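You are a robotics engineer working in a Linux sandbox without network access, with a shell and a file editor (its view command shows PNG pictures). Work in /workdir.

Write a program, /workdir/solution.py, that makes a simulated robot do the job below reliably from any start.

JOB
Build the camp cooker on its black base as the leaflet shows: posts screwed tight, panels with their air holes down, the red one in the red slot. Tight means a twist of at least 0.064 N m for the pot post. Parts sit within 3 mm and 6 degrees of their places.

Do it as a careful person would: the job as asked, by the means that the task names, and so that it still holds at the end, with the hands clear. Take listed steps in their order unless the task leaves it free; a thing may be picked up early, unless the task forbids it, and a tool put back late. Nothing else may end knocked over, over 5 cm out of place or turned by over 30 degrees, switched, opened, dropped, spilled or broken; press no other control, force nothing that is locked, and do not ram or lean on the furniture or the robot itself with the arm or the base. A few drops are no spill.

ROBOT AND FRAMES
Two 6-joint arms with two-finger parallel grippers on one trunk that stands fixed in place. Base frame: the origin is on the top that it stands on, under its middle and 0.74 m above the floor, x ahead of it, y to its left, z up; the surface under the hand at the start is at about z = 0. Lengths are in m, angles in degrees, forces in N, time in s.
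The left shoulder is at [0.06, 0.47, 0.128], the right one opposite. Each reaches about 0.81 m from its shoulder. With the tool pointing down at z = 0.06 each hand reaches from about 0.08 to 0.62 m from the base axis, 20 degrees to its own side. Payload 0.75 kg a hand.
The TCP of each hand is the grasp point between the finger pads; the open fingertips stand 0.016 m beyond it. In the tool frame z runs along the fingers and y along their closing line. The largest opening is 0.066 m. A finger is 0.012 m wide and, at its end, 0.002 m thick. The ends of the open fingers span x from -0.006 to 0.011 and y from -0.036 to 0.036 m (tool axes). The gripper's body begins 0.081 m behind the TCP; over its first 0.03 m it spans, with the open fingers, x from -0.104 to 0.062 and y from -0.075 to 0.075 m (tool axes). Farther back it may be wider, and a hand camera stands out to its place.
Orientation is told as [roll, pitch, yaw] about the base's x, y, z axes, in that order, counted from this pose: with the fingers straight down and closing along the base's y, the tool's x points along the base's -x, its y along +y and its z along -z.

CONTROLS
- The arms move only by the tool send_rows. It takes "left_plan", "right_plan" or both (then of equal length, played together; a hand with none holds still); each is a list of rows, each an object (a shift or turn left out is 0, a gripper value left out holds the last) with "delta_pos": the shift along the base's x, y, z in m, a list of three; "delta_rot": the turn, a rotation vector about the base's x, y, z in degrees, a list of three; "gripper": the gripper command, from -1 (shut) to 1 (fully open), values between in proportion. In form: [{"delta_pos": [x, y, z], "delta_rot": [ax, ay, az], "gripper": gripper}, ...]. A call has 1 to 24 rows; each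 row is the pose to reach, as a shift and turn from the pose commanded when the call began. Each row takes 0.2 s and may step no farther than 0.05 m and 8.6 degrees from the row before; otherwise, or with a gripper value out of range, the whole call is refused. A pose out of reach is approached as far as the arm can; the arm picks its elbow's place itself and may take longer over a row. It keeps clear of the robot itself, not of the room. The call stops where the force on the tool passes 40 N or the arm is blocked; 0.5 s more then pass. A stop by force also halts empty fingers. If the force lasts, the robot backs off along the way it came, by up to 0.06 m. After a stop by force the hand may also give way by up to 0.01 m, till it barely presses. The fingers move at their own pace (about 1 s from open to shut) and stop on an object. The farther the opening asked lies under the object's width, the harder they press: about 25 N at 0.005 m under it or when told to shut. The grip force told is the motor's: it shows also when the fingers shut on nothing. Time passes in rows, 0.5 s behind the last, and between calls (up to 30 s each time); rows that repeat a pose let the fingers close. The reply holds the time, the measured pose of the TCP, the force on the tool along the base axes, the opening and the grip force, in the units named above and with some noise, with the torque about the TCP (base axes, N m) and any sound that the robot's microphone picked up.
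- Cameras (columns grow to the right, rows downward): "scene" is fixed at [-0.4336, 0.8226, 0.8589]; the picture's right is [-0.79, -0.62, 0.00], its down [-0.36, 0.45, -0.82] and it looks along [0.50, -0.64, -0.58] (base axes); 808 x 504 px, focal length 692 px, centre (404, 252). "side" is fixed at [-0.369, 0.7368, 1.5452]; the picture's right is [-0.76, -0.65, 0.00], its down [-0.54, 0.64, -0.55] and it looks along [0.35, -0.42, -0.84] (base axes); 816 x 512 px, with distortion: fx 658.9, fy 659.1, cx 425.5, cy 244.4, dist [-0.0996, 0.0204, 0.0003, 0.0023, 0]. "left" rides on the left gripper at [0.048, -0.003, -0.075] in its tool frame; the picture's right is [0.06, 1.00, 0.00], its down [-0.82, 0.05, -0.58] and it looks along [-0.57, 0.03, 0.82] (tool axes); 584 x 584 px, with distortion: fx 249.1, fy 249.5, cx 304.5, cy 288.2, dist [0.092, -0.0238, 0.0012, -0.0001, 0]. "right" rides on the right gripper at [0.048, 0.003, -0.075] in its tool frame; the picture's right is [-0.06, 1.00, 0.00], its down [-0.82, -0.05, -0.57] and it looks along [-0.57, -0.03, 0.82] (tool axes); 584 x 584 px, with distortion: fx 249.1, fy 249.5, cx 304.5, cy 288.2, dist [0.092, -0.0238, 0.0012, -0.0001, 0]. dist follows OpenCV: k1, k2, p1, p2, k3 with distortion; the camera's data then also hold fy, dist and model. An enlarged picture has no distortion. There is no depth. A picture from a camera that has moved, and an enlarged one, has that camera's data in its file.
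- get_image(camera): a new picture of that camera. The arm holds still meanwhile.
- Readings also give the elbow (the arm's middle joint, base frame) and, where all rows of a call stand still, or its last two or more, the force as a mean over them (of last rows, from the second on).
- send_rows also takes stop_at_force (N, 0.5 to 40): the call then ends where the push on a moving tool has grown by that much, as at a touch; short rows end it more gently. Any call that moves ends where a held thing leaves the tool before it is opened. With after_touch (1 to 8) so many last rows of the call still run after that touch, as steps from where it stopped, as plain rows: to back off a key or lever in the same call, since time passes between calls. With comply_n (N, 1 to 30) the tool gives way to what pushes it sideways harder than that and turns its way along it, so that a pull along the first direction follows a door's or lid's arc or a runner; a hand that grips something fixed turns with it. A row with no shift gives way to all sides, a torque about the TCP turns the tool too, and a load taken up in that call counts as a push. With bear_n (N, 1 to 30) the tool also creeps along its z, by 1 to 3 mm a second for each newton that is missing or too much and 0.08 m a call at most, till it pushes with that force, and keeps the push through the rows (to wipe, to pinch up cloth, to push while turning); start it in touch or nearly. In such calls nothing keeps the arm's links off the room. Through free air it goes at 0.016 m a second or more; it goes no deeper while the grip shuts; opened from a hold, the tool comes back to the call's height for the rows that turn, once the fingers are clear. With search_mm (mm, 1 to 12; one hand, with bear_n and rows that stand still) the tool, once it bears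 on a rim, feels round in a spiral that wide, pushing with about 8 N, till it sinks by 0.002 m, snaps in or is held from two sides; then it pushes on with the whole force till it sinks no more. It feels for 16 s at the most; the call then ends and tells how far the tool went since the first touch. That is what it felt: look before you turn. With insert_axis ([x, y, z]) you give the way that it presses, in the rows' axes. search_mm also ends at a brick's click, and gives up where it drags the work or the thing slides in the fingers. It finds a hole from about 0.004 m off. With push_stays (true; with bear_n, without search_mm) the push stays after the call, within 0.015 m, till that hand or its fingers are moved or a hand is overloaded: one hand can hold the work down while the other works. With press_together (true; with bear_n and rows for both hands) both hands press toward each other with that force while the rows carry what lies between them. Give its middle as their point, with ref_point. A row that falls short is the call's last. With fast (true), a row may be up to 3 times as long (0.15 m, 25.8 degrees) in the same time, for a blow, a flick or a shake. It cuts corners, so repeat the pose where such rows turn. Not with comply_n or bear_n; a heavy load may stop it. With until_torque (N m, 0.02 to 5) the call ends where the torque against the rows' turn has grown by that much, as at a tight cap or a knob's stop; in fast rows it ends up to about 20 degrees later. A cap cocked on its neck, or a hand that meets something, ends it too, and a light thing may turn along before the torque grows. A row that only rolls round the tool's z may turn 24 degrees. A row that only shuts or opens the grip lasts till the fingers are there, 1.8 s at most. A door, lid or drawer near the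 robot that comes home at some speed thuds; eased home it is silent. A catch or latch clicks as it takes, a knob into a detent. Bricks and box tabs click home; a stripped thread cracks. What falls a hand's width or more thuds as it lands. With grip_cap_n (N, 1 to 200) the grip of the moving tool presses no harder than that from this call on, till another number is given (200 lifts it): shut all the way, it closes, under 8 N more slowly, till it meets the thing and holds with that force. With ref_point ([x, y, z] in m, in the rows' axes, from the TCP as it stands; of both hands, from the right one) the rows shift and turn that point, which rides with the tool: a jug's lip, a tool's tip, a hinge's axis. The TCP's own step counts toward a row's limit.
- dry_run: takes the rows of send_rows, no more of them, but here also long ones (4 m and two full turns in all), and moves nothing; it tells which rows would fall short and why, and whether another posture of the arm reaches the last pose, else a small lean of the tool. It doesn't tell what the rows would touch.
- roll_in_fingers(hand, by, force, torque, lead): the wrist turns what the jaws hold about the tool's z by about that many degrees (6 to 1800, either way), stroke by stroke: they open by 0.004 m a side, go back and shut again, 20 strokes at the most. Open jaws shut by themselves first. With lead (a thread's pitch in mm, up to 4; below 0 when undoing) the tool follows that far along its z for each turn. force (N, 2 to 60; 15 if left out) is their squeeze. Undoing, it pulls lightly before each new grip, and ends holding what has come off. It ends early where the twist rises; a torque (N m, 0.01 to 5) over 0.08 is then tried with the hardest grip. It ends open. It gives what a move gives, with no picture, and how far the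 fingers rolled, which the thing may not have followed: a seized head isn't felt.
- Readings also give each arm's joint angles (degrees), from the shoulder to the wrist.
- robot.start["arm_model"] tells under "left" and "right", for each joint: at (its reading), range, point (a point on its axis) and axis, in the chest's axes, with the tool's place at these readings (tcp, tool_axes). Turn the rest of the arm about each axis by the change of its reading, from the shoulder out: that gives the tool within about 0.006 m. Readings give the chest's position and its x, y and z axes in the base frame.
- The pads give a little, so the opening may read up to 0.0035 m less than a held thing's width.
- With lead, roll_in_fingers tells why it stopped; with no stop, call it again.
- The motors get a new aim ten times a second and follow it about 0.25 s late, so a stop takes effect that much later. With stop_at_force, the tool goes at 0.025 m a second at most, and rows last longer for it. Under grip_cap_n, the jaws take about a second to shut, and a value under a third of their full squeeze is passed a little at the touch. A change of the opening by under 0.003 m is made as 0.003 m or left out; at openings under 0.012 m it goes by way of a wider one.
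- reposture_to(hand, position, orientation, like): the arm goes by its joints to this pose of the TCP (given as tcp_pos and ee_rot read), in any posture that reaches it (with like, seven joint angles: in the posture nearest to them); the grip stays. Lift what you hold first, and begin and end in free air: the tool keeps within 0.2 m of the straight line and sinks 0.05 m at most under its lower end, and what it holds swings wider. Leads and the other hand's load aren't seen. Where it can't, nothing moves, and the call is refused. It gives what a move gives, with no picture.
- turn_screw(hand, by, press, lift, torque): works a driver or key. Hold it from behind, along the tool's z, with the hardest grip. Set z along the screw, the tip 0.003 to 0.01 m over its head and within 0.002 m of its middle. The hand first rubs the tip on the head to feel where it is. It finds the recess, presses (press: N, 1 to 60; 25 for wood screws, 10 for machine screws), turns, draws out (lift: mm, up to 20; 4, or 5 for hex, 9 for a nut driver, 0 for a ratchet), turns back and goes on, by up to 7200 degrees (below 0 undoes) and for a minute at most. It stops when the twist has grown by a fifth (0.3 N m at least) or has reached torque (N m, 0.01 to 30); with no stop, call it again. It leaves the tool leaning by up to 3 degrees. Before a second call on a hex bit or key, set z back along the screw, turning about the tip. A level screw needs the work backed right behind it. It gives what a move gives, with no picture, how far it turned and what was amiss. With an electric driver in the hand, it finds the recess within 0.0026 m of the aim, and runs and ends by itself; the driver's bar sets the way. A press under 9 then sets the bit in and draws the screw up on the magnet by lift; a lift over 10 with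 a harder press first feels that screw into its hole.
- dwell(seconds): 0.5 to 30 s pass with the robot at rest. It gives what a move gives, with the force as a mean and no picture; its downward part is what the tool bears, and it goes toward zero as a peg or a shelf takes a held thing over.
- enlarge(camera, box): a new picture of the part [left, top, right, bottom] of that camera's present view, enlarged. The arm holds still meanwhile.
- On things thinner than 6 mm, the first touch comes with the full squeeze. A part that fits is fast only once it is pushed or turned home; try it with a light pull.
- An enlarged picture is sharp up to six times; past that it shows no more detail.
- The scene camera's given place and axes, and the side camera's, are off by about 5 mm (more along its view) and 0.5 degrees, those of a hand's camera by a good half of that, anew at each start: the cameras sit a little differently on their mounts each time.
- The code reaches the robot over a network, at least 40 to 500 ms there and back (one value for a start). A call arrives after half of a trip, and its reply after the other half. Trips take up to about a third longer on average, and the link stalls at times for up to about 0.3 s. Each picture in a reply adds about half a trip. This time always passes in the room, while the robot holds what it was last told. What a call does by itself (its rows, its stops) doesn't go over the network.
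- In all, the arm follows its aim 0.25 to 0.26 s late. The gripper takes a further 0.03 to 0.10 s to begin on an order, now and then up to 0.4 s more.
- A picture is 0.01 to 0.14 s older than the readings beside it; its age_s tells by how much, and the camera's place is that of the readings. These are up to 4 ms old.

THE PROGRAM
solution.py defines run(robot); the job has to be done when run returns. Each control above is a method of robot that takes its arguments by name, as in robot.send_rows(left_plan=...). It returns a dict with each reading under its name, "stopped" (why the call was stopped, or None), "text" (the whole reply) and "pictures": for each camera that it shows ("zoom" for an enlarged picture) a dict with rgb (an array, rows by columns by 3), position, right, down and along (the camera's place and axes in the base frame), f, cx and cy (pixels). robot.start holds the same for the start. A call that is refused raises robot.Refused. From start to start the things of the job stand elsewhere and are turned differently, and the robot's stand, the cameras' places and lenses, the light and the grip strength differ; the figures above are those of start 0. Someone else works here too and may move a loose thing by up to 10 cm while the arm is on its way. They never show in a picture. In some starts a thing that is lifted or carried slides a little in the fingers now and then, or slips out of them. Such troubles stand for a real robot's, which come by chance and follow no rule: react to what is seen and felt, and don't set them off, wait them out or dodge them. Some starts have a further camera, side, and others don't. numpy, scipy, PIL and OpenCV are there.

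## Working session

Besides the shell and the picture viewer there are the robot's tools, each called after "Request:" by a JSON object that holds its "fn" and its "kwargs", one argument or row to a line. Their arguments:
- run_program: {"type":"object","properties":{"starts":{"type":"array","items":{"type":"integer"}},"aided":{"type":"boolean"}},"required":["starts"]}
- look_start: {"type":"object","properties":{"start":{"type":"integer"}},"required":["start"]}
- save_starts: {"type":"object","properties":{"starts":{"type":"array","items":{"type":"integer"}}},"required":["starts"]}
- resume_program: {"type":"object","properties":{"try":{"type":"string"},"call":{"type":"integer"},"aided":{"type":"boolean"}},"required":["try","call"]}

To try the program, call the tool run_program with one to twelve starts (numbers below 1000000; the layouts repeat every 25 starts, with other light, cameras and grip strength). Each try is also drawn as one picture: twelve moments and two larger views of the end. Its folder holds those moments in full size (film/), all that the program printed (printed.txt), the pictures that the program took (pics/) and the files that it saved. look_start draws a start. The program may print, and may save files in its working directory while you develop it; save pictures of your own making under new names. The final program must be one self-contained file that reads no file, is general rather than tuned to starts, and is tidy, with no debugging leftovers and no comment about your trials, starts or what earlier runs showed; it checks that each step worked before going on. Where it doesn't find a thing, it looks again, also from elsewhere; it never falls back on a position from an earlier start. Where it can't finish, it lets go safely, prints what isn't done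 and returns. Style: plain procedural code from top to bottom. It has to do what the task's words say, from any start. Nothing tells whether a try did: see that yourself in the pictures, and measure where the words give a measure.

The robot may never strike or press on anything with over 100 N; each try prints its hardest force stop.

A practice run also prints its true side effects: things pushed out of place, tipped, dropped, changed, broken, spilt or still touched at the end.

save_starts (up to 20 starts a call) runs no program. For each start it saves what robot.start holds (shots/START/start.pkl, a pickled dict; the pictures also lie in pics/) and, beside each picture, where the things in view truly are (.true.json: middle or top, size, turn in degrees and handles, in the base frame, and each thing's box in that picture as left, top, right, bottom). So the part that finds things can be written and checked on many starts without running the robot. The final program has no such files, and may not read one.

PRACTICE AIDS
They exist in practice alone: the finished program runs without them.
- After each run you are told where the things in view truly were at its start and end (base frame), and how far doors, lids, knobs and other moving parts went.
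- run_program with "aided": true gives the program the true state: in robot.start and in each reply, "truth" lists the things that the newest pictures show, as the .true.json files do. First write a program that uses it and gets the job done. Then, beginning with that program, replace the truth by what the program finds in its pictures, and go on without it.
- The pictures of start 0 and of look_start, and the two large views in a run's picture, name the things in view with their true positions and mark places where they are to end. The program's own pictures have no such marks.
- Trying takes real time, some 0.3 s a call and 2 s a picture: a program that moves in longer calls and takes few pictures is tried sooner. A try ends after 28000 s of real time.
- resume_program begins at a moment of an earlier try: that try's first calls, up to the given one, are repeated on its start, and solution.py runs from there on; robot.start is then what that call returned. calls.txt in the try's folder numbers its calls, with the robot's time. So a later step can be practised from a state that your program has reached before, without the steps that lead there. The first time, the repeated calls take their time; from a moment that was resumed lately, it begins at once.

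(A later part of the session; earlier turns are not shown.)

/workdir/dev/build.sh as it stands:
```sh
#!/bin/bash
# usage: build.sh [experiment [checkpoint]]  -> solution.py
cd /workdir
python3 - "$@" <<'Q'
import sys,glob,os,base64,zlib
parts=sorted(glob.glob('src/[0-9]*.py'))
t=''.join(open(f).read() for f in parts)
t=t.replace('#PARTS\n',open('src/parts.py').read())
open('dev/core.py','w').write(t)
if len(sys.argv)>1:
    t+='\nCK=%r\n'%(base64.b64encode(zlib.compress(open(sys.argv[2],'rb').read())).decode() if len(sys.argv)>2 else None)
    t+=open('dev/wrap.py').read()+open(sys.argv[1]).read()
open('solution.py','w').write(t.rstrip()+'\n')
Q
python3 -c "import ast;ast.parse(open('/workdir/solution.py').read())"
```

```bash
cd /workdir && cat src/50_plan.py src/55_find.py src/60_move.py src/70_job.py
```

```text
# ---------------------------------------------------------------- grips


def pinch(point, heading=0.0, lean=0.0):
    """The tool's pose that has the middle of its pads on the point (millimetres, degrees)."""
    return hand_pose(np.array(point) * MM, heading * DEG, lean * DEG) @ shift(*-PAD)


def handling(thing, turns, grips, footprint, width, clear, entry, slack=4.0, squeeze=200):
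    """How a kind of part is handled; lengths are in millimetres.

    turns: in how many turns about its axis it looks the same. grips: (tool pose, cost) in its frame.
    footprint: upright bars (end, end, radius, top) that enclose it. width, clear: the opening that holds it and the one
    that passes round it. entry: how far above its seat it first meets it. slack: how far beside its seat it may be let go.
    """
    vars(thing).update(turns=turns, grips=grips, width=width * MM, clear=clear * MM, entry=entry * MM, slack=slack * MM,
                       squeeze=squeeze, top=footprint[0][3] * MM, height=max(bar[3] for bar in footprint) * MM,
                       footprint=[(np.r_[a, top] * MM, np.r_[b, top] * MM, r * MM) for a, b, r, top in footprint])


def disc(radius, top):
    return (0, 0), (0, 0), radius, top


def leaning(z, leans, offsets=(0,)):
    return [(pinch((x, 0, z), 0, lean), 0.06 * abs(lean) + 0.1 * abs(x)) for lean in leans for x in offsets]


def wall_grips(radius, z, azimuths, leans):
    return [(spin(azimuth * DEG) @ pinch((radius, 0, z), heading, lean), 0.08 * abs(lean))
            for azimuth in azimuths for heading in (90, -90) for lean in leans]


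TABS = [(*apply(spin(k * DEG), [(52, -9, 0), (52, 9, 0)])[:, :2], 1.5, 22) for k in (60, 180, 300)]
handling(POST, 24, leaning(56, (0, 10, 16, 22, 30)), [disc(7.5, 70), disc(3, 83)], width=14.5, clear=36, entry=5.5)
handling(PAN, 72, wall_grips(33, 11.5, [0], (-5, 0, 5)), [disc(34, 16)], width=1.3, clear=18, entry=4.5, slack=2.2)
handling(STOVE, 24, leaning(23, (-18, -12, 0, 12, 18)), [disc(29.5, 44)], width=58, clear=66, entry=14, slack=1.5, squeeze=12)
handling(COVER, 24, leaning(11, (0, 10, 20)), [disc(18.5, 2), disc(6, 17)], width=12, clear=26, entry=5, slack=1.8)
handling(RING, 3, wall_grips(51.8, 13.5, [60], (-12, 0, 12)), [disc(56, 4)] + TABS, width=2.6, clear=18, entry=13.5)
handling(TALL_PANEL, 2, leaning(77, range(-30, 31, 10)), [((-37, 0), (37, 0), 1.2, 85)], width=2, clear=22, entry=12)
handling(RED_PANEL, 2, leaning(39, (0, 15, 25, 35), (0, -12, -22)), [((-37, 0), (37, 0), 1.2, 45)],
         width=2, clear=20, entry=12, slack=1.8)
handling(POT, 1, wall_grips(40.3, 58, range(-120, 121, 30), (-12, 0, 12)), [disc(41, 70), ((-41, 0), (-67, 0), 3, 62)],
         width=1.5, clear=20, entry=19, slack=1.4)
handling(LID, 24, leaning(23, (0, 15, 25, 35)), [disc(43, 12), disc(8.5, 30)], width=17, clear=36, entry=8)
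BASE.footprint = [(np.array([0, 0, 0.011]), np.array([0, 0, 0.011]), 0.1)] + [
    (*apply(spin(k * 60 * DEG), [(SLOT_RADIUS, -0.037, 0.022), (SLOT_RADIUS, 0.037, 0.022)]), 0.006) for k in range(6)]


def hand_points(opening):
    """Points all over the fingers, the gripper's body and its camera, in the tool's frame."""
    levels = np.array([(16.6, -1.5, 9, 2), (0, -7, 12, 8), (-20, -15, 17, 19), (-40, -23, 22, 27), (-48, -26, 30, 28),
                       (-60, -29, 33, 29)]) * MM
    points = []
    for z in np.linspace(levels[-1, 0], levels[0, 0], 14):
        low, high, thick = (np.interp(-z, -levels[:, 0], levels[:, k]) for k in (1, 2, 3))
        points += [(x, side * (opening / 2 + y), z) for x in np.linspace(low, high, 7) for y in np.linspace(0, thick, 4)
                   for side in (1, -1)]
    body = [(x, y, z) for x in np.linspace(-0.104, 0.08, 8) for y in np.linspace(-0.075, 0.075, 6) for z in (-0.081, -0.14)]
    camera = [(0.048 + x, y, -0.072) for x in (-0.015, 0, 0.015) for y in (-0.018, 0, 0.018)]
    return np.array(points + body + camera)


def obstacles(but=None):
    """The upright bars that enclose the known parts, the held one and this one left out."""
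    placed = [(part.thing, pose_of(part)) for part in cell.parts
              if part is not but and part.pose is not None and part.carrier in (None, "base")]
    placed.append((BASE, cell.base))
    return [(apply(pose, a), apply(pose, b), r) for thing, pose in placed for a, b, r in thing.footprint]


def clearances(points, bars):
    """How near the points come to the robot's trunk and to each bar."""
    rooms = [norm(points[:, :2], axis=1).min() - TRUNK]
    for a, b, radius in bars:
        along, offsets = (b - a)[:2], points[:, :2] - a[:2]
        offsets = offsets - np.clip(offsets @ along / (along @ along + 1e-12), 0, 1)[:, None] * along
        rooms.append(np.maximum(np.hypot(*offsets.T) - radius, points[:, 2] - max(a[2], b[2])).min())
    return np.array(rooms)


def awkwardness(arm, tool, points, bars):
    """A cost of working at this pose: a stretched arm, little room, a far-turned wrist."""
    wrist = apply(tool, [0, 0, -0.2]) + [0, 0, 0.035] - arm.shoulder
    stretch = max(0.0, norm(wrist) - 0.572) / 0.01
    if stretch > 3.5:
        return np.inf
    crowding = np.exp(np.minimum(-clearances(apply(tool, points), bars) / 0.004, 4)).sum()
    return stretch ** 2 + 12 * crowding + abs(wrap(bearing(-tool[:3, 0]) - bearing(wrist))) / np.pi


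def best_turn(arm, thing, pose, grip, points, bars):
    """Among the turns in which the thing looks the same, the pose that suits the grip best, and its cost."""
    bars = [bar for bar in bars if norm((bar[0] - pose[:3, 3])[:2]) < 0.16 + bar[2]]
    poses = [pose @ spin(2 * np.pi * k / thing.turns) for k in range(thing.turns)]
    costs = [awkwardness(arm, option @ grip, points, bars) for option in poses]
    for k in np.argsort(costs)[:12]:
        if costs[k] < np.inf and all(posture(arm, shift(z=z) @ poses[k] @ grip) is not None for z in (0, 0.035)):
            return poses[k], costs[k]
    return pose, np.inf


def plan_move(part, seat, arms):
    """The arm and grip that take the part from where it is to the seat (base frame), or None."""
    thing, bars, plans = part.thing, obstacles(but=part), []
    taking, leaving = hand_points(thing.clear), hand_points(min(thing.width + 0.008, WIDEST))
    for arm in arms:
        for grip, cost in thing.grips:
            start, first = best_turn(arm, thing, pose_of(part), grip, taking, bars)
            if first < np.inf:
                end, second = best_turn(arm, thing, cell.base @ seat, grip, leaving, bars)
                plans.append(SimpleNamespace(arm=arm, grip=grip, start=start, seat=inv(cell.base) @ end, cost=cost + first + second))
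    return min((plan for plan in plans if plan.cost < np.inf), key=lambda plan: plan.cost, default=None)


def aloft(arm, tool):
    """The pose raised till the hand and what it holds pass over everything."""
    points = [apply(part.pose, part.thing.edges[:, :3] * [1, 1, 0]) for part in cell.parts if part.carrier == arm.hand]
    points = apply(tool, np.concatenate(points + [[(0, 0, TIP)]]))
    lowest = points[points[:, 2].argmin()]
    tops = [max(a[2], b[2]) for a, b, _ in obstacles()] if cell.base is not None else []
    rise = max(0.0, max(tops + [MAT + TALL_PANEL.height]) + 0.02 - lowest[2])
    raised = shift(z=rise) @ tool
    return raised if posture(arm, raised) is not None else within_reach(arm, raised, lowest + [0, 0, rise], elbow=22)


def carry(arm, goal):
    """Goes up, across and down to the goal."""
    here = true_tool(arm)
    if norm(gap(here, goal)[:2]) < 0.015 and norm(gap(here, goal)[3:]) < 20 * DEG:
        return travel(arm, goal)
    stops = [stop for stop, end in ((aloft(arm, here), here), (aloft(arm, goal), goal)) if stop[2, 3] > end[2, 3] + 0.003]
    travel(arm, *stops, goal)


def park(arm):
    side = np.sign(arm.shoulder[1])
    carry(arm, hand_pose((0.30, 0.36 * side, 0.22), -side * 30 * DEG))


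def take_turn(arm):
    """Gets the other arm out of this one's way."""
    for other in cell.arms:
        if other is not arm and true_tool(other)[1, 3] * np.sign(other.shoulder[1]) < 0.3:
            park(other)


# ---------------------------------------------------------------- finding the parts

BENCH = (0.08, 0.5), (-0.47, 0.52)
SKETCHES = {"tall panel": panel_shape("tall panel", 85, 1, half=3), "red panel": panel_shape("red panel", 45, 0, half=2)}


def nearest_views(views, point, count):
    """The views that have the point in their picture, the nearest first."""
    views = [view for view in views if in_picture(view, pixels(view, apply(inv(view.camera), point)), -30)]
    return sorted(views, key=lambda view: norm(view.camera[:3, 3] - point))[:count]


def scan(views, thing, centre, reach):
    """Upright poses within reach of the centre at which the views show edges like the thing's, the best first."""
    sketch, side, found = SKETCHES.get(thing.name, thing), 0.048, []
    grid = np.array([(x, y, 0) for x in np.arange(0, side, 0.004) for y in np.arange(0, side, 0.004)])
    for corner in [(x, y, MAT) for x in np.arange(*BENCH[0], side) for y in np.arange(*BENCH[1], side)]:
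        middle = corner + grid.mean(0)
        near = nearest_views(views, middle, 4) if norm((middle - centre)[:2]) < reach else []
        for yaw in np.arange(0, 180, 10) * DEG if thing.turns == 2 else [0.0]:
            poses, merit = np.tile(spin(yaw), (len(grid), 1, 1)), np.zeros(len(grid))
            poses[:, :3, 3] = corner + grid
            for view in near:
                edges = own_edges(sketch, apply(spin(-yaw), view.camera[:3, 3] - middle))
                merit += np.maximum(agreement(view, poses, edges[::len(edges) // 40 + 1], 1.6), 0) ** 2
            found += [(merit[k], poses[k]) for k in np.argsort(-merit)[:4] if merit[k] > 0]
    return [pose for _, pose in sorted(found, key=lambda entry: -entry[0])]


def likeness(views, thing, pose):
    """How well the views bear the pose out, from 0 to 1."""
    if thing.turns == 2:
        top_edge = apply(pose, line((-0.03, 0, thing.top - 0.002), (0.03, 0, thing.top - 0.002), 15)[:, :3])
        if (max(redness(view, top_edge) for view in views) > 0.4) != (thing is RED_PANEL):
            return 0.0
    shown = [(view, showing(view, thing, pose)) for view in views]
    total = sum(len(edges) * agreement(view, pose[None], edges, 0.8)[0] for view, edges in shown if len(edges))
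    return total / (sum(len(edges) for _, edges in shown) + 15)


def examine(views, thing, pose):
    """Works a rough pose out fully. Gives its likeness and the pose."""
    views, pivot = nearest_views(views, pose[:3, 3], 3), shift(z=thing.top)
    if not views:
        return 0.0, pose
    span = spread(18, 5, 3, 7, 2, 7) if thing.turns == 2 else spread(7, 7, 9, *[7 if thing.top > 0.04 else 16] * 2, 0)
    pose = search_pose(views, thing, pose, span, 1.3, 3000, pivot)
    if thing.turns in (1, 3):
        turned = [pose @ spin(yaw) for yaw in np.arange(0, 360 / thing.turns, 3) * DEG]
        pose = max(turned, key=lambda option: likeness(views, thing, option))
    pose = fit_pose(views, thing, pose, loose_doubt(thing), (3, 2, 2), pivot=pivot).pose
    return likeness(views, thing, pose), pose


def loose_doubt(thing):
    return spread(4, 4, 3, 4, 4, 4 if thing.turns < 6 else 0.01)


def is_free(thing, pose):
    """Whether a thing at this pose would stand clear of the base and of the parts already known."""
    a, b, radius = thing.footprint[0]
    return clearances(apply(pose, np.linspace(a, b, 5)) * [1, 1, 0], obstacles()).min() > max(radius - 0.012, 0.008)


def find(views, thing, centre=np.zeros(3), reach=1.0):
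    """Gives poses to the missing parts of one kind, as far as the views show them."""
    missing = [part for part in cell.parts if part.thing is thing and part.pose is None]
    rough, examined = scan(views, thing, centre, reach) if missing else [], {}
    for part in missing:
        chosen = []
        for k, pose in enumerate(rough):
            if len(chosen) < 6 and all(norm(pose[:2, 3] - rough[j][:2, 3]) > 0.025 for j in chosen) and is_free(thing, pose):
                chosen.append(k)
        examined.update({k: examine(views, thing, rough[k]) for k in chosen if k not in examined})
        merit, pose = max((entry for entry in examined.values() if is_free(thing, entry[1])), key=lambda entry: entry[0], default=(0, None))
        if merit < (0.3 if thing is POST or thing.turns == 2 else 0.38):
            return
        part.pose, part.carrier = pose, None


def look_down(arm, spot, swing=0.0):
    """A wide picture of the mat round the spot."""
    target = np.r_[spot[:2], MAT]
    carry(arm, within_reach(arm, viewpoint(target, bearing(target - arm.shoulder) + swing, 0.32, -10 * DEG), target))
    return look(arm)


def survey(arm, swing=0.0):
    """Pictures of this arm's half of the mat."""
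    side = np.sign(arm.shoulder[1])
    take_turn(arm)
    set_opening(arm, WIDEST)
    return [look_down(arm, (x, y * side), swing) for x, y in ((0.2, 0.08), (0.36, 0.15), (0.36, 0.34), (0.19, 0.34))]


def look_for(part, spot):
    """Looks for a part round the spot where it was last, then all over the mat from new sides."""
    part.pose, part.carrier = None, None
    if spot is not None:
        arm = min(cell.arms, key=lambda arm: norm(arm.shoulder - spot))
        take_turn(arm)
        set_opening(arm, WIDEST)
        find([look_down(arm, spot, swing * DEG) for swing in (-40, 40)], part.thing, spot, 0.17)
    for swing in (25, -25):
        if part.pose is None:
            find([view for arm in cell.arms for view in survey(arm, swing * DEG)], part.thing)
    if part.pose is None:
        raise Trouble("the %s was not found" % part.thing.name)


# ---------------------------------------------------------------- taking and putting


def sight_base(arm):
    """Notes where the base is now; it slides a little when it is worked on."""
    view = look(arm, base_outline(), margin=4)
    guess = search_pose([view], BASE, cell.base, spread(4, 4, 0.5, 0, 0, 3), blur=2, tries=800)
    fit = fit_pose([view], BASE, guess, spread(2, 2, 1, 0.3, 0.3, 1), reaches=(5, 3, 2, 2))
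    if fit.share > 0.55 and fit.count > 25:
        cell.base = shift(*fit.pose[:3, 3]) @ spin(bearing(fit.pose[:3, 0]))


def sight_standing(arm, thing, pose, off):
    """Looks closely at a part that should stand within so many millimetres of the pose. Gives its pose, or None."""
    view = look(arm, apply(pose, thing.edges[:, :3]), margin=25)
    if thing.turns == 2:
        pivot, span = np.eye(4), spread(off, off, 2, 8, 2, 3)
    else:
        pivot, span = shift(z=thing.top), spread(off, off, 3, off / 2, off / 2, 4 * (thing.turns < 6))
    guess = search_pose([view], thing, pose, span, 2.5, 6000, pivot)
    fit = fit_pose([view], thing, guess, loose_doubt(thing), pivot=shift(z=thing.top))
    return fit.pose if fit.share > 0.55 else None


def check_grip(arm, thing):
    if not max(0.4 * MM, thing.width - 0.005) < arm.opening < thing.width + 0.003:
        raise Lost("the %s is not in the fingers" % thing.name)


def sight_held(arm, part):
    """Notes how the part sits in the fingers; it may have slid."""
    thing, pose = part.thing, pose_of(part)
    check_grip(arm, thing)
    view, pivot = look(arm, apply(pose, thing.edges[:, :3])), inv(part.pose) @ shift(*PAD)
    play = spread(2, 0.2, 2, 0.2, 3, 0.2) if thing.turns == 2 else spread(2, 1, 3, 4, 4, 2)
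    for span in (play, 3 * play):
        fit = fit_pose([view], thing, search_pose([view], thing, pose, span, 3, pivot=pivot), play, prior=pose, pivot=pivot)
        if fit.share > 0.65:
            part.pose = inv(view.tool) @ fit.pose
            return


def clear_of(thing, grip):
    """How far above the grip the fingertips are clear of the part."""
    return max(0.03, thing.height + 0.014 - apply(grip, [0, 0, TIP])[2])


def take(plan, part):
    """Grips the part and lifts it clear."""
    arm, thing, pose = plan.arm, part.thing, plan.start
    lift = shift(z=clear_of(thing, plan.grip))
    take_turn(arm)
    set_opening(arm, thing.clear)
    goal = pose @ plan.grip
    for _ in range(3):
        carry(arm, lift @ goal)
        pose = sight_standing(arm, thing, pose, 8)
        if pose is None:
            raise Lost("the %s is not where it was" % thing.name)
        part.pose, part.carrier = pose, None
        if thing.turns == 2:
            pose = righted(pose @ shift(z=thing.top - 0.015)) @ shift(z=0.015 - thing.top)
        goal = pose @ plan.grip
        if norm(gap(true_tool(arm), goal)[:2]) < 0.005:
            break
    creep(arm, goal, learn=0.5)
    settle(arm, goal)
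    x, y, z = apply(inv(true_tool(arm)) @ goal, PAD) - PAD
    if norm([x, y, z]) > 0.005:
        creep(arm, lift @ goal)
        raise Trouble("the fingers did not get round the %s" % thing.name)
    set_opening(arm, 0, grip_cap_n=thing.squeeze)
    part.pose, part.carrier = shift(x, 0, z) @ inv(plan.grip), arm.hand
    check_grip(arm, thing)
    creep(arm, shift(z=0.03) @ goal, pace=0.008)
    sight_held(arm, part)


def off_seat(thing, pose, seat):
    """How far beside and above its seat a part is: a panel by its middle, a round part by its rim."""
    mark = [0, 0, thing.top / 2 if thing.turns == 2 else thing.top]
    offset = apply(pose, mark) - apply(seat, mark)
    return norm(offset[:2]), offset[2]


def put(plan, part):
    """Sets the held part into its seat. Where it lands on a rim it is lifted and tried again, a little to one side."""
    arm, thing = plan.arm, part.thing

    def goal(height, aside=(0, 0)):
        return shift(*aside, height) @ cell.base @ plan.seat @ inv(part.pose)
    hover, blocked = thing.entry + 0.005, 0
    carry(arm, goal(thing.entry + 0.016))
    for attempt in range(16):
        sight_base(arm)
        sight_held(arm, part)
        aside = 0.0007 * max(0, blocked - 1) ** 0.5 * spin(2.4 * blocked)[:2, 0]
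        creep(arm, goal(hover, aside), learn=0.6)
        settle(arm, goal(hover, aside), part.pose[:3, 3], 1.3 * MM, 2)
        creep(arm, goal(-0.003, aside), learn=0)
        sight_held(arm, part)
        beside, above = off_seat(thing, pose_of(part), cell.base @ plan.seat)
        if above > max(0.0025, 0.3 * thing.entry):
            blocked, hover = blocked + 1, thing.entry + 0.005
        elif beside > thing.slack + 0.1 * MM * attempt:
            hover = 0.005
        else:
            return
        creep(arm, goal(hover + 0.003, aside), learn=0.6)
    raise Trouble("the %s did not go into its seat" % thing.name)


def release(plan, part):
    """Takes the push off, opens the fingers and draws them away.

    A tall panel cannot stand by itself and would sag right across its slot, so it is left leaning lightly on the outer wall.
    """
    arm, thing = plan.arm, part.thing
    if thing is TALL_PANEL:
        seat = cell.base @ shift(*0.003 * unit(plan.seat[:2, 3]), 0.002) @ plan.seat
        creep(arm, seat @ inv(part.pose), learn=0)
        settle(arm, seat @ inv(part.pose), PAD, 1.0 * MM, 4)
    else:
        creep(arm, shift(z=0.001) @ true_tool(arm), learn=0)
    here = true_tool(arm)
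    part.pose, part.carrier = inv(cell.base) @ pose_of(part), "base"
    set_opening(arm, min(WIDEST, thing.width + 0.012))
    creep(arm, shift(z=clear_of(thing, plan.grip)) @ here, pace=0.008)


def is_seated(arm, part, seat):
    """Sights the part on the base and tells whether it sits as it should."""
    thing = part.thing
    sight_base(arm)
    pose = sight_standing(arm, thing, righted(pose_of(part) @ shift(z=thing.top)) @ shift(z=-thing.top), 4)
    if pose is None:
        raise Lost("the %s does not show in its seat" % thing.name)
    part.pose = inv(cell.base) @ pose
    beside, above = off_seat(thing, part.pose, seat)
    turned = abs(wrap(bearing(part.pose[:3, 0]) - bearing(seat[:3, 0]), 2 * np.pi / thing.turns)) * (thing.turns < 6)
    tilted = tilt_of(part.pose) > (3.6 if thing is TALL_PANEL else 5) * DEG
    return beside < (4 if thing is POST else 2.5) * MM and above < 2.3 * MM and turned < 4 * DEG and not tilted


# ---------------------------------------------------------------- screwing

STROKE = 310 * DEG


def screwing_grip(arm, part, roll):
    """The hand upright on the post, its wrist rolled so far clockwise from the middle."""
    spot = np.r_[apply(cell.base, part.seat[:3, 3])[:2], cell.base[2, 3] + PLATE + 0.058]
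    joints = posture(arm, hand_pose(spot, bearing(spot - arm.shoulder)) @ shift(*-PAD), elbow=16)
    if joints is None:
        raise Trouble("the %s hand cannot reach the post" % arm.hand)
    return hand_pose(spot, bearing(spot - arm.shoulder)) @ spin(roll - joints[5] * arm.clockwise) @ shift(*-PAD)


def roll_to(arm, part, roll, step=22 * DEG, **options):
    """Rolls the hand round the post. Tells whether it got there."""
    first, path = arm.joints[5] * arm.clockwise, [arm.joints]
    for angle in np.linspace(first, roll, int(abs(roll - first) / step) + 2)[1:]:
        path.append(solve_joints(arm, screwing_grip(arm, part, angle), path[-1]))
    return send_path(arm, path[1:], 0.5 * ("until_torque" not in options), fast=step > 8 * DEG, **options)


def grip_post(arm, part, roll):
    """Opens, rolls back and takes the post anew in the middle of the pads."""
    set_opening(arm, 0.03)
    roll_to(arm, part, roll)
    sight_base(arm)
    settle(arm, screwing_grip(arm, part, roll), PAD, 1.5 * MM, 2)
    set_opening(arm, 0, grip_cap_n=POST.squeeze)
    check_grip(arm, POST)


def screw(part):
    """Screws a post that stands on its stud down, stroke by stroke, till the fingers slip on it."""
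    arm = min(cell.arms, key=lambda arm: norm(arm.shoulder - pose_of(part)[:3, 3]))
    take_turn(arm)
    set_opening(arm, 0.03)
    carry(arm, shift(z=0.048) @ screwing_grip(arm, part, 0))
    if not is_seated(arm, part, part.seat):
        raise Trouble("the post does not stand on its stud")
    creep(arm, screwing_grip(arm, part, 0))
    tight = False
    for _ in range(12):
        grip_post(arm, part, -STROKE / 2)
        if roll_to(arm, part, STROKE / 2, until_torque=0.08):
            continue
        grip_post(arm, part, -25 * DEG)
        roll_to(arm, part, 25 * DEG, 5 * DEG, until_torque=0.25)
        tight = cell.reading[arm.hand + "_moment"][2] > 0.09 and arm.opening > POST.width - 0.0015
        if tight:
            break
    set_opening(arm, 0.03)
    creep(arm, shift(z=0.048) @ screwing_grip(arm, part, arm.joints[5] * arm.clockwise), pace=0.008)
    if not (tight and is_seated(arm, part, shift(z=-THREAD) @ part.seat)):
        raise Trouble("the post did not get tight")


# ---------------------------------------------------------------- the job

THREAD = 0.004
KIT = [RING, POT, LID, STOVE, PAN, COVER] + [POST] * 3 + [TALL_PANEL] * 5 + [RED_PANEL]


def stud(angle):
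    return spin(angle * DEG) @ shift(STUD_RADIUS, 0, PLATE + THREAD)


def slot(angle):
    return spin(angle * DEG) @ shift(SLOT_RADIUS, 0, PLATE) @ spin(90 * DEG)


def prepare(robot):
    """Calibrates both arms on the base and finds the parts."""
    cell.robot, cell.base, cell.anchored = robot, None, False
    cell.parts = [SimpleNamespace(thing=thing, pose=None, carrier=None, seat=None) for thing in KIT]
    cell.left, cell.right = cell.arms = [new_arm(robot.start, hand) for hand in ("left", "right")]
    take_reading(robot.start)
    views = []
    for arm in cell.arms:
        arm.lens = make_view(arm, robot.start["pictures"][arm.hand])
    for arm in (cell.right, cell.left):
        take_turn(arm)
        calibrate_arm(arm)
        views += survey(arm)
    for thing in {thing.name: thing for thing in KIT}.values():
        find(views, thing)


def relay_plan(part, seat):
    """Where no one arm can do the move: the best first leg to an empty slot, from which the other arm can go on."""
    before, options = (part.pose, part.carrier), []
    for stopover in [slot(angle) for angle in range(0, 360, 60)] if part.thing.turns == 2 else []:
        if all(other.seat is None or norm((other.seat - stopover)[:3, 3]) > 0.01 for other in cell.parts):
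            first = plan_move(part, stopover, cell.arms)
            part.pose, part.carrier = stopover, "base"
            second = first and plan_move(part, seat, cell.arms)
            part.pose, part.carrier = before
            options += [(first.cost + second.cost, first)] if second else []
    if not options:
        raise Trouble("no hand can bring the %s to its seat" % part.thing.name)
    return min(options, key=lambda option: option[0])[1]


def let_go(arm):
    """Opens the fingers and lifts them clear."""
    set_opening(arm, min(WIDEST, arm.opening + 0.016))
    carry(arm, aloft(arm, true_tool(arm)))


def fit_part(thing, seat, host=None):
    """Brings a loose part of this kind to its seat (base frame); on a host it follows the host's real place most of the way."""
    loose = [part for part in cell.parts if part.thing is thing and part.seat is None]
    part = min(loose, key=lambda part: np.inf if part.pose is None else norm(gap(pose_of(part), cell.base)[:2]))
    aim = seat
    if host is not None:
        under = next(other for other in cell.parts if other.thing is host)
        aim = shift(*0.7 * apply(under.pose, [0, 0, host.top])[:2]) @ seat
    if part.pose is None:
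        look_for(part, None)
    for attempt in range(7):
        direct = plan_move(part, aim, cell.arms)
        plan = direct or relay_plan(part, aim)
        try:
            take(plan, part)
            put(plan, part)
            release(plan, part)
            if is_seated(plan.arm, part, seat) and direct:
                part.seat = seat
                return
        except Lost as trouble:
            print(trouble)
            spot = pose_of(part)[:3, 3]
            part.pose, part.carrier = None, None
            let_go(plan.arm)
            look_for(part, spot)
        except Trouble as trouble:
            print(trouble)
            if part.carrier == plan.arm.hand:
                raise
    raise Trouble("the %s would not stay in its seat" % thing.name)


def screw_post(angle):
    screw(next(part for part in cell.parts if part.seat is not None and np.allclose(part.seat, stud(angle))))


STEPS = [("post at %d degrees" % angle, fit_part, POST, stud(angle)) for angle in (-120, 0, 120)]
STEPS += [("tightening the post at %d degrees" % angle, screw_post, angle) for angle in (-120, 0, 120)]
STEPS += [("pan", fit_part, PAN, shift(z=PLATE)),
          ("stove", fit_part, STOVE, shift(z=PLATE + 0.0024), PAN),
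          ("cover", fit_part, COVER, shift(z=PLATE + 0.0424), STOVE),
          ("ring", fit_part, RING, shift(z=PLATE + 0.07))]
STEPS += [("tall panel at %d degrees" % angle, fit_part, TALL_PANEL, slot(angle)) for angle in (-60, -120, 0, 60, 120)]
STEPS += [("red panel", fit_part, RED_PANEL, slot(180)),
          ("pot", fit_part, POT, shift(z=PLATE + 0.074) @ spin(90 * DEG)),
          ("lid", fit_part, LID, shift(z=PLATE + 0.136), POT)]


def run(robot):
    steps = list(STEPS)
    try:
        prepare(robot)
        while steps:
            _, action, *arguments = steps[0]
            action(*arguments)
            steps.pop(0)
    except (Trouble, robot.Refused) as trouble:
        print("Stopped: %s. Not done: %s." % (trouble, ", ".join(step[0] for step in steps)))
    for arm in cell.arms:
        park(arm)
```

```bash
cd /workdir && dev/build.sh dev/x3.py && wc -l solution.py
```

```text
1530 solution.py
```

Request:
{"fn": "run_program", "kwargs": {
  "starts": [101,102,104,105],
  "aided": true
}}

```text
start 101: the program ran to its end; ended at 193 s after 72 calls; force stops 0; side effects: none; picture: runs/026_start101/film.png
truly, at the start (base frame, m): priming pan middle [0.143, -0.043, 0.008], turned 12.0 degrees; red can stove middle [0.443, -0.225, 0.032], turned -54.0 degrees; copper filler cover middle [0.34, -0.22, 0.018], turned -90.0 degrees; pot ring middle [0.217, -0.352, 0.02], turned -160.0 degrees; blue brew pot middle [0.41, -0.36, 0.044], turned -90.0 degrees; blue brew lid middle [0.254, 0.338, 0.024], turned -74.0 degrees; low windscreen panel middle [0.4, 0.1, 0.032], turned 0.0 degrees; tall windscreen panel middle [0.4, 0.147, 0.052], turned 0.0 degrees; tall windscreen panel middle [0.4, 0.192, 0.052], turned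 0.0 degrees; tall windscreen panel middle [0.4, 0.237, 0.052], turned 0.0 degrees; tall windscreen panel middle [0.4, 0.282, 0.052], turned 0.0 degrees; tall windscreen panel middle [0.4, 0.327, 0.052], turned 0.0 degrees; pot post middle [0.265, 0.095, 0.051], turned -90.0 degrees; pot post middle [0.265, 0.15, 0.051], turned -90.0 degrees; pot post middle [0.265, 0.205, 0.051], turned -90.0 degrees; cooker base middle [0.335, -0.055, 0.02], turned -90.0 degrees
truly, at the end (base frame, m): priming pan middle [0.143, -0.043, 0.008], turned 12.0 degrees; red can stove middle [0.443, -0.225, 0.032], turned -54.0 degrees; copper filler cover middle [0.34, -0.22, 0.018], turned -90.0 degrees; pot ring middle [0.217, -0.352, 0.02], turned -160.0 degrees; blue brew pot middle [0.41, -0.36, 0.044], turned -90.0 degrees; blue brew lid middle [0.254, 0.338, 0.024], turned -74.0 degrees; low windscreen panel middle [0.4, 0.1, 0.032], turned 0.0 degrees; tall windscreen panel middle [0.4, 0.147, 0.052], turned 0.0 degrees; tall windscreen panel middle [0.4, 0.192, 0.052], turned 0.0 degrees; tall windscreen panel middle [0.4, 0.237, 0.052], turned 0.0 degrees; tall windscreen panel middle [0.4, 0.282, 0.052], turned 0.0 degrees; tall windscreen panel middle [0.4, 0.327, 0.052], turned 0.0 degrees; pot post middle [0.265, 0.095, 0.051], turned -90.0 degrees; pot post middle [0.265, 0.15, 0.051], turned -90.0 degrees; pot post middle [0.265, 0.205, 0.051], turned -90.0 degrees; cooker base middle [0.335, -0.055, 0.02], turned -90.0 degrees
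missing ['red panel']
Traceback (most recent call last):
  File "solution.py", line 1458, in dev_run
    try: body(Proxy(robot))
         ~~~~^^^^^^^^^^^^^^
  File "solution.py", line 1524, in body
    print('==',STEPS[k][0],now()); STEPS[k][1](*STEPS[k][2:]); k+=1; checkpoint('%02d'%k,k=k)
                                   ~~~~~~~~~~~^^^^^^^^^^^^^^^
  File "solution.py", line 1361, in fit_part
    take(plan, part)
    ~~~~^^^^^^^^^^^^
  File "solution.py", line 1491, in g
    r=f(*a,**k)
  File "solution.py", line 1159, in take
    creep(arm, goal, learn=0.5)
    ~~~~~^^^^^^^^^^^^^^^^^^^^^^
  File "solution.py", line 1492, in g
    if after: after(r,*a,**k)
              ~~~~~^^^^^^^^^^
  File "solution.py", line 1498, in h
    print(f'   {tag:6s} {now()} off',F(-err(arm,goal,p)),'z %.1f'%(true_tool(arm)[2,3]*1e3),'F',F(arm.force))
                                        ^^^
NameError: name 'err' is not defined

start 102: the program ran to its end; ended at 163 s after 70 calls; force stops 0; side effects: none; picture: runs/026_start102/film.png
truly, at the start (base frame, m): priming pan middle [0.164, -0.205, 0.013], turned 167.0 degrees; red can stove middle [0.416, -0.244, 0.032], turned -176.0 degrees; copper filler cover middle [0.346, -0.207, 0.018], turned -73.0 degrees; pot ring middle [0.241, -0.333, 0.02], turned -178.0 degrees; blue brew pot middle [0.41, -0.359, 0.044], turned -90.0 degrees; blue brew lid middle [0.175, 0.337, 0.022], turned 166.0 degrees; low windscreen panel middle [0.4, 0.1, 0.032], turned 0.0 degrees; tall windscreen panel middle [0.4, 0.148, 0.052], turned 0.0 degrees; tall windscreen panel middle [0.4, 0.193, 0.052], turned 0.0 degrees; tall windscreen panel middle [0.4, 0.238, 0.052], turned 0.0 degrees; tall windscreen panel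 middle [0.4, 0.283, 0.052], turned 0.0 degrees; tall windscreen panel middle [0.4, 0.328, 0.052], turned 0.0 degrees; pot post middle [0.265, 0.095, 0.051], turned -90.0 degrees; pot post middle [0.265, 0.15, 0.051], turned -90.0 degrees; pot post middle [0.265, 0.205, 0.051], turned -90.0 degrees; cooker base middle [0.335, -0.055, 0.02], turned -90.0 degrees
truly, at the end (base frame, m): priming pan middle [0.164, -0.205, 0.013], turned 167.0 degrees; red can stove middle [0.416, -0.244, 0.032], turned -176.0 degrees; copper filler cover middle [0.346, -0.207, 0.018], turned -73.0 degrees; pot ring middle [0.241, -0.333, 0.02], turned -178.0 degrees; blue brew pot middle [0.41, -0.359, 0.044], turned -90.0 degrees; blue brew lid middle [0.175, 0.337, 0.022], turned 166.0 degrees; low windscreen panel middle [0.4, 0.1, 0.032], turned 0.0 degrees; tall windscreen panel middle [0.4, 0.148, 0.052], turned 0.0 degrees; tall windscreen panel middle [0.4, 0.193, 0.052], turned 0.0 degrees; tall windscreen panel middle [0.4, 0.238, 0.052], turned 0.0 degrees; tall windscreen panel middle [0.4, 0.283, 0.052], turned 0.0 degrees; tall windscreen panel middle [0.4, 0.328, 0.052], turned 0.0 degrees; pot post middle [0.265, 0.095, 0.051], turned -90.0 degrees; pot post middle [0.265, 0.15, 0.051], turned -90.0 degrees; pot post middle [0.265, 0.205, 0.051], turned -90.0 degrees; cooker base middle [0.335, -0.055, 0.02], turned -90.0 degrees
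missing []
Traceback (most recent call last):
  File "solution.py", line 1458, in dev_run
    try: body(Proxy(robot))
         ~~~~^^^^^^^^^^^^^^
  File "solution.py", line 1524, in body
    print('==',STEPS[k][0],now()); STEPS[k][1](*STEPS[k][2:]); k+=1; checkpoint('%02d'%k,k=k)
                                   ~~~~~~~~~~~^^^^^^^^^^^^^^^
  File "solution.py", line 1361, in fit_part
    take(plan, part)
    ~~~~^^^^^^^^^^^^
  File "solution.py", line 1491, in g
    r=f(*a,**k)
  File "solution.py", line 1159, in take
    creep(arm, goal, learn=0.5)
    ~~~~~^^^^^^^^^^^^^^^^^^^^^^
  File "solution.py", line 1492, in g
    if after: after(r,*a,**k)
              ~~~~~^^^^^^^^^^
  File "solution.py", line 1498, in h
    print(f'   {tag:6s} {now()} off',F(-err(arm,goal,p)),'z %.1f'%(true_tool(arm)[2,3]*1e3),'F',F(arm.force))
                                        ^^^
NameError: name 'err' is not defined

start 104: the program ran to its end; ended at 157 s after 70 calls; force stops 0; side effects: none; picture: runs/026_start104/film.png
truly, at the start (base frame, m): priming pan middle [0.192, -0.039, 0.017], turned -103.0 degrees; red can stove middle [0.43, -0.17, 0.032], turned -90.0 degrees; copper filler cover middle [0.351, -0.196, 0.018], turned 154.0 degrees; pot ring middle [0.215, -0.344, 0.02], turned 143.0 degrees; blue brew pot middle [0.41, -0.31, 0.044], turned -90.0 degrees; blue brew lid middle [0.227, 0.338, 0.024], turned -76.0 degrees; low windscreen panel middle [0.4, 0.15, 0.032], turned 0.0 degrees; tall windscreen panel middle [0.4, 0.197, 0.052], turned 0.0 degrees; tall windscreen panel middle [0.4, 0.242, 0.052], turned 0.0 degrees; tall windscreen panel middle [0.4, 0.287, 0.052], turned 0.0 degrees; tall windscreen panel middle [0.4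, 0.332, 0.052], turned 0.0 degrees; tall windscreen panel middle [0.4, 0.377, 0.052], turned 0.0 degrees; pot post middle [0.265, 0.145, 0.051], turned -90.0 degrees; pot post middle [0.265, 0.2, 0.051], turned -90.0 degrees; pot post middle [0.265, 0.255, 0.051], turned -90.0 degrees; cooker base middle [0.335, -0.005, 0.02], turned -90.0 degrees
truly, at the end (base frame, m): priming pan middle [0.192, -0.039, 0.017], turned -103.0 degrees; red can stove middle [0.43, -0.17, 0.032], turned -90.0 degrees; copper filler cover middle [0.351, -0.196, 0.018], turned 154.0 degrees; pot ring middle [0.215, -0.344, 0.02], turned 143.0 degrees; blue brew pot middle [0.41, -0.31, 0.044], turned -90.0 degrees; blue brew lid middle [0.227, 0.338, 0.024], turned -76.0 degrees; low windscreen panel middle [0.4, 0.15, 0.032], turned 0.0 degrees; tall windscreen panel middle [0.4, 0.197, 0.052], turned 0.0 degrees; tall windscreen panel middle [0.4, 0.242, 0.052], turned 0.0 degrees; tall windscreen panel middle [0.4, 0.287, 0.052], turned 0.0 degrees; tall windscreen panel middle [0.4, 0.332, 0.052], turned 0.0 degrees; tall windscreen panel middle [0.4, 0.377, 0.052], turned 0.0 degrees; pot post middle [0.265, 0.145, 0.051], turned -90.0 degrees; pot post middle [0.265, 0.2, 0.051], turned -90.0 degrees; pot post middle [0.265, 0.255, 0.051], turned -90.0 degrees; cooker base middle [0.335, -0.005, 0.02], turned -90.0 degrees
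missing ['tall panel', 'tall panel']
Traceback (most recent call last):
  File "solution.py", line 1458, in dev_run
    try: body(Proxy(robot))
         ~~~~^^^^^^^^^^^^^^
  File "solution.py", line 1524, in body
    print('==',STEPS[k][0],now()); STEPS[k][1](*STEPS[k][2:]); k+=1; checkpoint('%02d'%k,k=k)
                                   ~~~~~~~~~~~^^^^^^^^^^^^^^^
  File "solution.py", line 1361, in fit_part
    take(plan, part)
    ~~~~^^^^^^^^^^^^
  File "solution.py", line 1491, in g
    r=f(*a,**k)
  File "solution.py", line 1159, in take
    creep(arm, goal, learn=0.5)
    ~~~~~^^^^^^^^^^^^^^^^^^^^^^
  File "solution.py", line 1492, in g
    if after: after(r,*a,**k)
              ~~~~~^^^^^^^^^^
  File "solution.py", line 1498, in h
    print(f'   {tag:6s} {now()} off',F(-err(arm,goal,p)),'z %.1f'%(true_tool(arm)[2,3]*1e3),'F',F(arm.force))
                                        ^^^
NameError: name 'err' is not defined

start 105: the program ran to its end; ended at 167 s after 71 calls; force stops 0; side effects: none; picture: runs/026_start105/film.png
truly, at the start (base frame, m): priming pan middle [0.173, -0.096, 0.015], turned -22.0 degrees; red can stove middle [0.43, -0.17, 0.032], turned -90.0 degrees; copper filler cover middle [0.361, -0.147, 0.018], turned -99.0 degrees; pot ring middle [0.16, -0.241, 0.017], turned -80.0 degrees; blue brew pot middle [0.41, -0.309, 0.044], turned -90.0 degrees; blue brew lid middle [0.251, 0.375, 0.024], turned -100.0 degrees; low windscreen panel middle [0.4, 0.15, 0.032], turned 0.0 degrees; tall windscreen panel middle [0.4, 0.198, 0.052], turned 0.0 degrees; tall windscreen panel middle [0.4, 0.243, 0.052], turned 0.0 degrees; tall windscreen panel middle [0.4, 0.288, 0.052], turned 0.0 degrees; tall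 windscreen panel middle [0.4, 0.333, 0.052], turned 0.0 degrees; tall windscreen panel middle [0.4, 0.378, 0.052], turned 0.0 degrees; pot post middle [0.265, 0.145, 0.051], turned -90.0 degrees; pot post middle [0.265, 0.2, 0.051], turned -90.0 degrees; pot post middle [0.265, 0.255, 0.051], turned -90.0 degrees; cooker base middle [0.335, -0.005, 0.02], turned -90.0 degrees
truly, at the end (base frame, m): priming pan middle [0.173, -0.096, 0.015], turned -22.0 degrees; red can stove middle [0.43, -0.17, 0.032], turned -90.0 degrees; copper filler cover middle [0.361, -0.147, 0.018], turned -99.0 degrees; pot ring middle [0.16, -0.241, 0.017], turned -80.0 degrees; blue brew pot middle [0.41, -0.309, 0.044], turned -90.0 degrees; blue brew lid middle [0.251, 0.375, 0.024], turned -100.0 degrees; low windscreen panel middle [0.4, 0.15, 0.032], turned 0.0 degrees; tall windscreen panel middle [0.4, 0.198, 0.052], turned 0.0 degrees; tall windscreen panel middle [0.4, 0.243, 0.052], turned 0.0 degrees; tall windscreen panel middle [0.4, 0.288, 0.052], turned 0.0 degrees; tall windscreen panel middle [0.4, 0.333, 0.052], turned 0.0 degrees; tall windscreen panel middle [0.4, 0.378, 0.052], turned 0.0 degrees; pot post middle [0.265, 0.145, 0.051], turned -90.0 degrees; pot post middle [0.265, 0.2, 0.051], turned -90.0 degrees; pot post middle [0.265, 0.255, 0.051], turned -90.0 degrees; cooker base middle [0.335, -0.005, 0.02], turned -90.0 degrees
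missing ['ring', 'tall panel', 'tall panel']
Traceback (most recent call last):
  File "solution.py", line 1458, in dev_run
    try: body(Proxy(robot))
         ~~~~^^^^^^^^^^^^^^
  File "solution.py", line 1524, in body
    print('==',STEPS[k][0],now()); STEPS[k][1](*STEPS[k][2:]); k+=1; checkpoint('%02d'%k,k=k)
                                   ~~~~~~~~~~~^^^^^^^^^^^^^^^
  File "solution.py", line 1361, in fit_part
    take(plan, part)
    ~~~~^^^^^^^^^^^^
  File "solution.py", line 1491, in g
    r=f(*a,**k)
  File "solution.py", line 1159, in take
    creep(arm, goal, learn=0.5)
    ~~~~~^^^^^^^^^^^^^^^^^^^^^^
  File "solution.py", line 1492, in g
    if after: after(r,*a,**k)
              ~~~~~^^^^^^^^^^
  File "solution.py", line 1498, in h
    print(f'   {tag:6s} {now()} off',F(-err(arm,goal,p)),'z %.1f'%(true_tool(arm)[2,3]*1e3),'F',F(arm.force))
                                        ^^^
NameError: name 'err' is not defined
```

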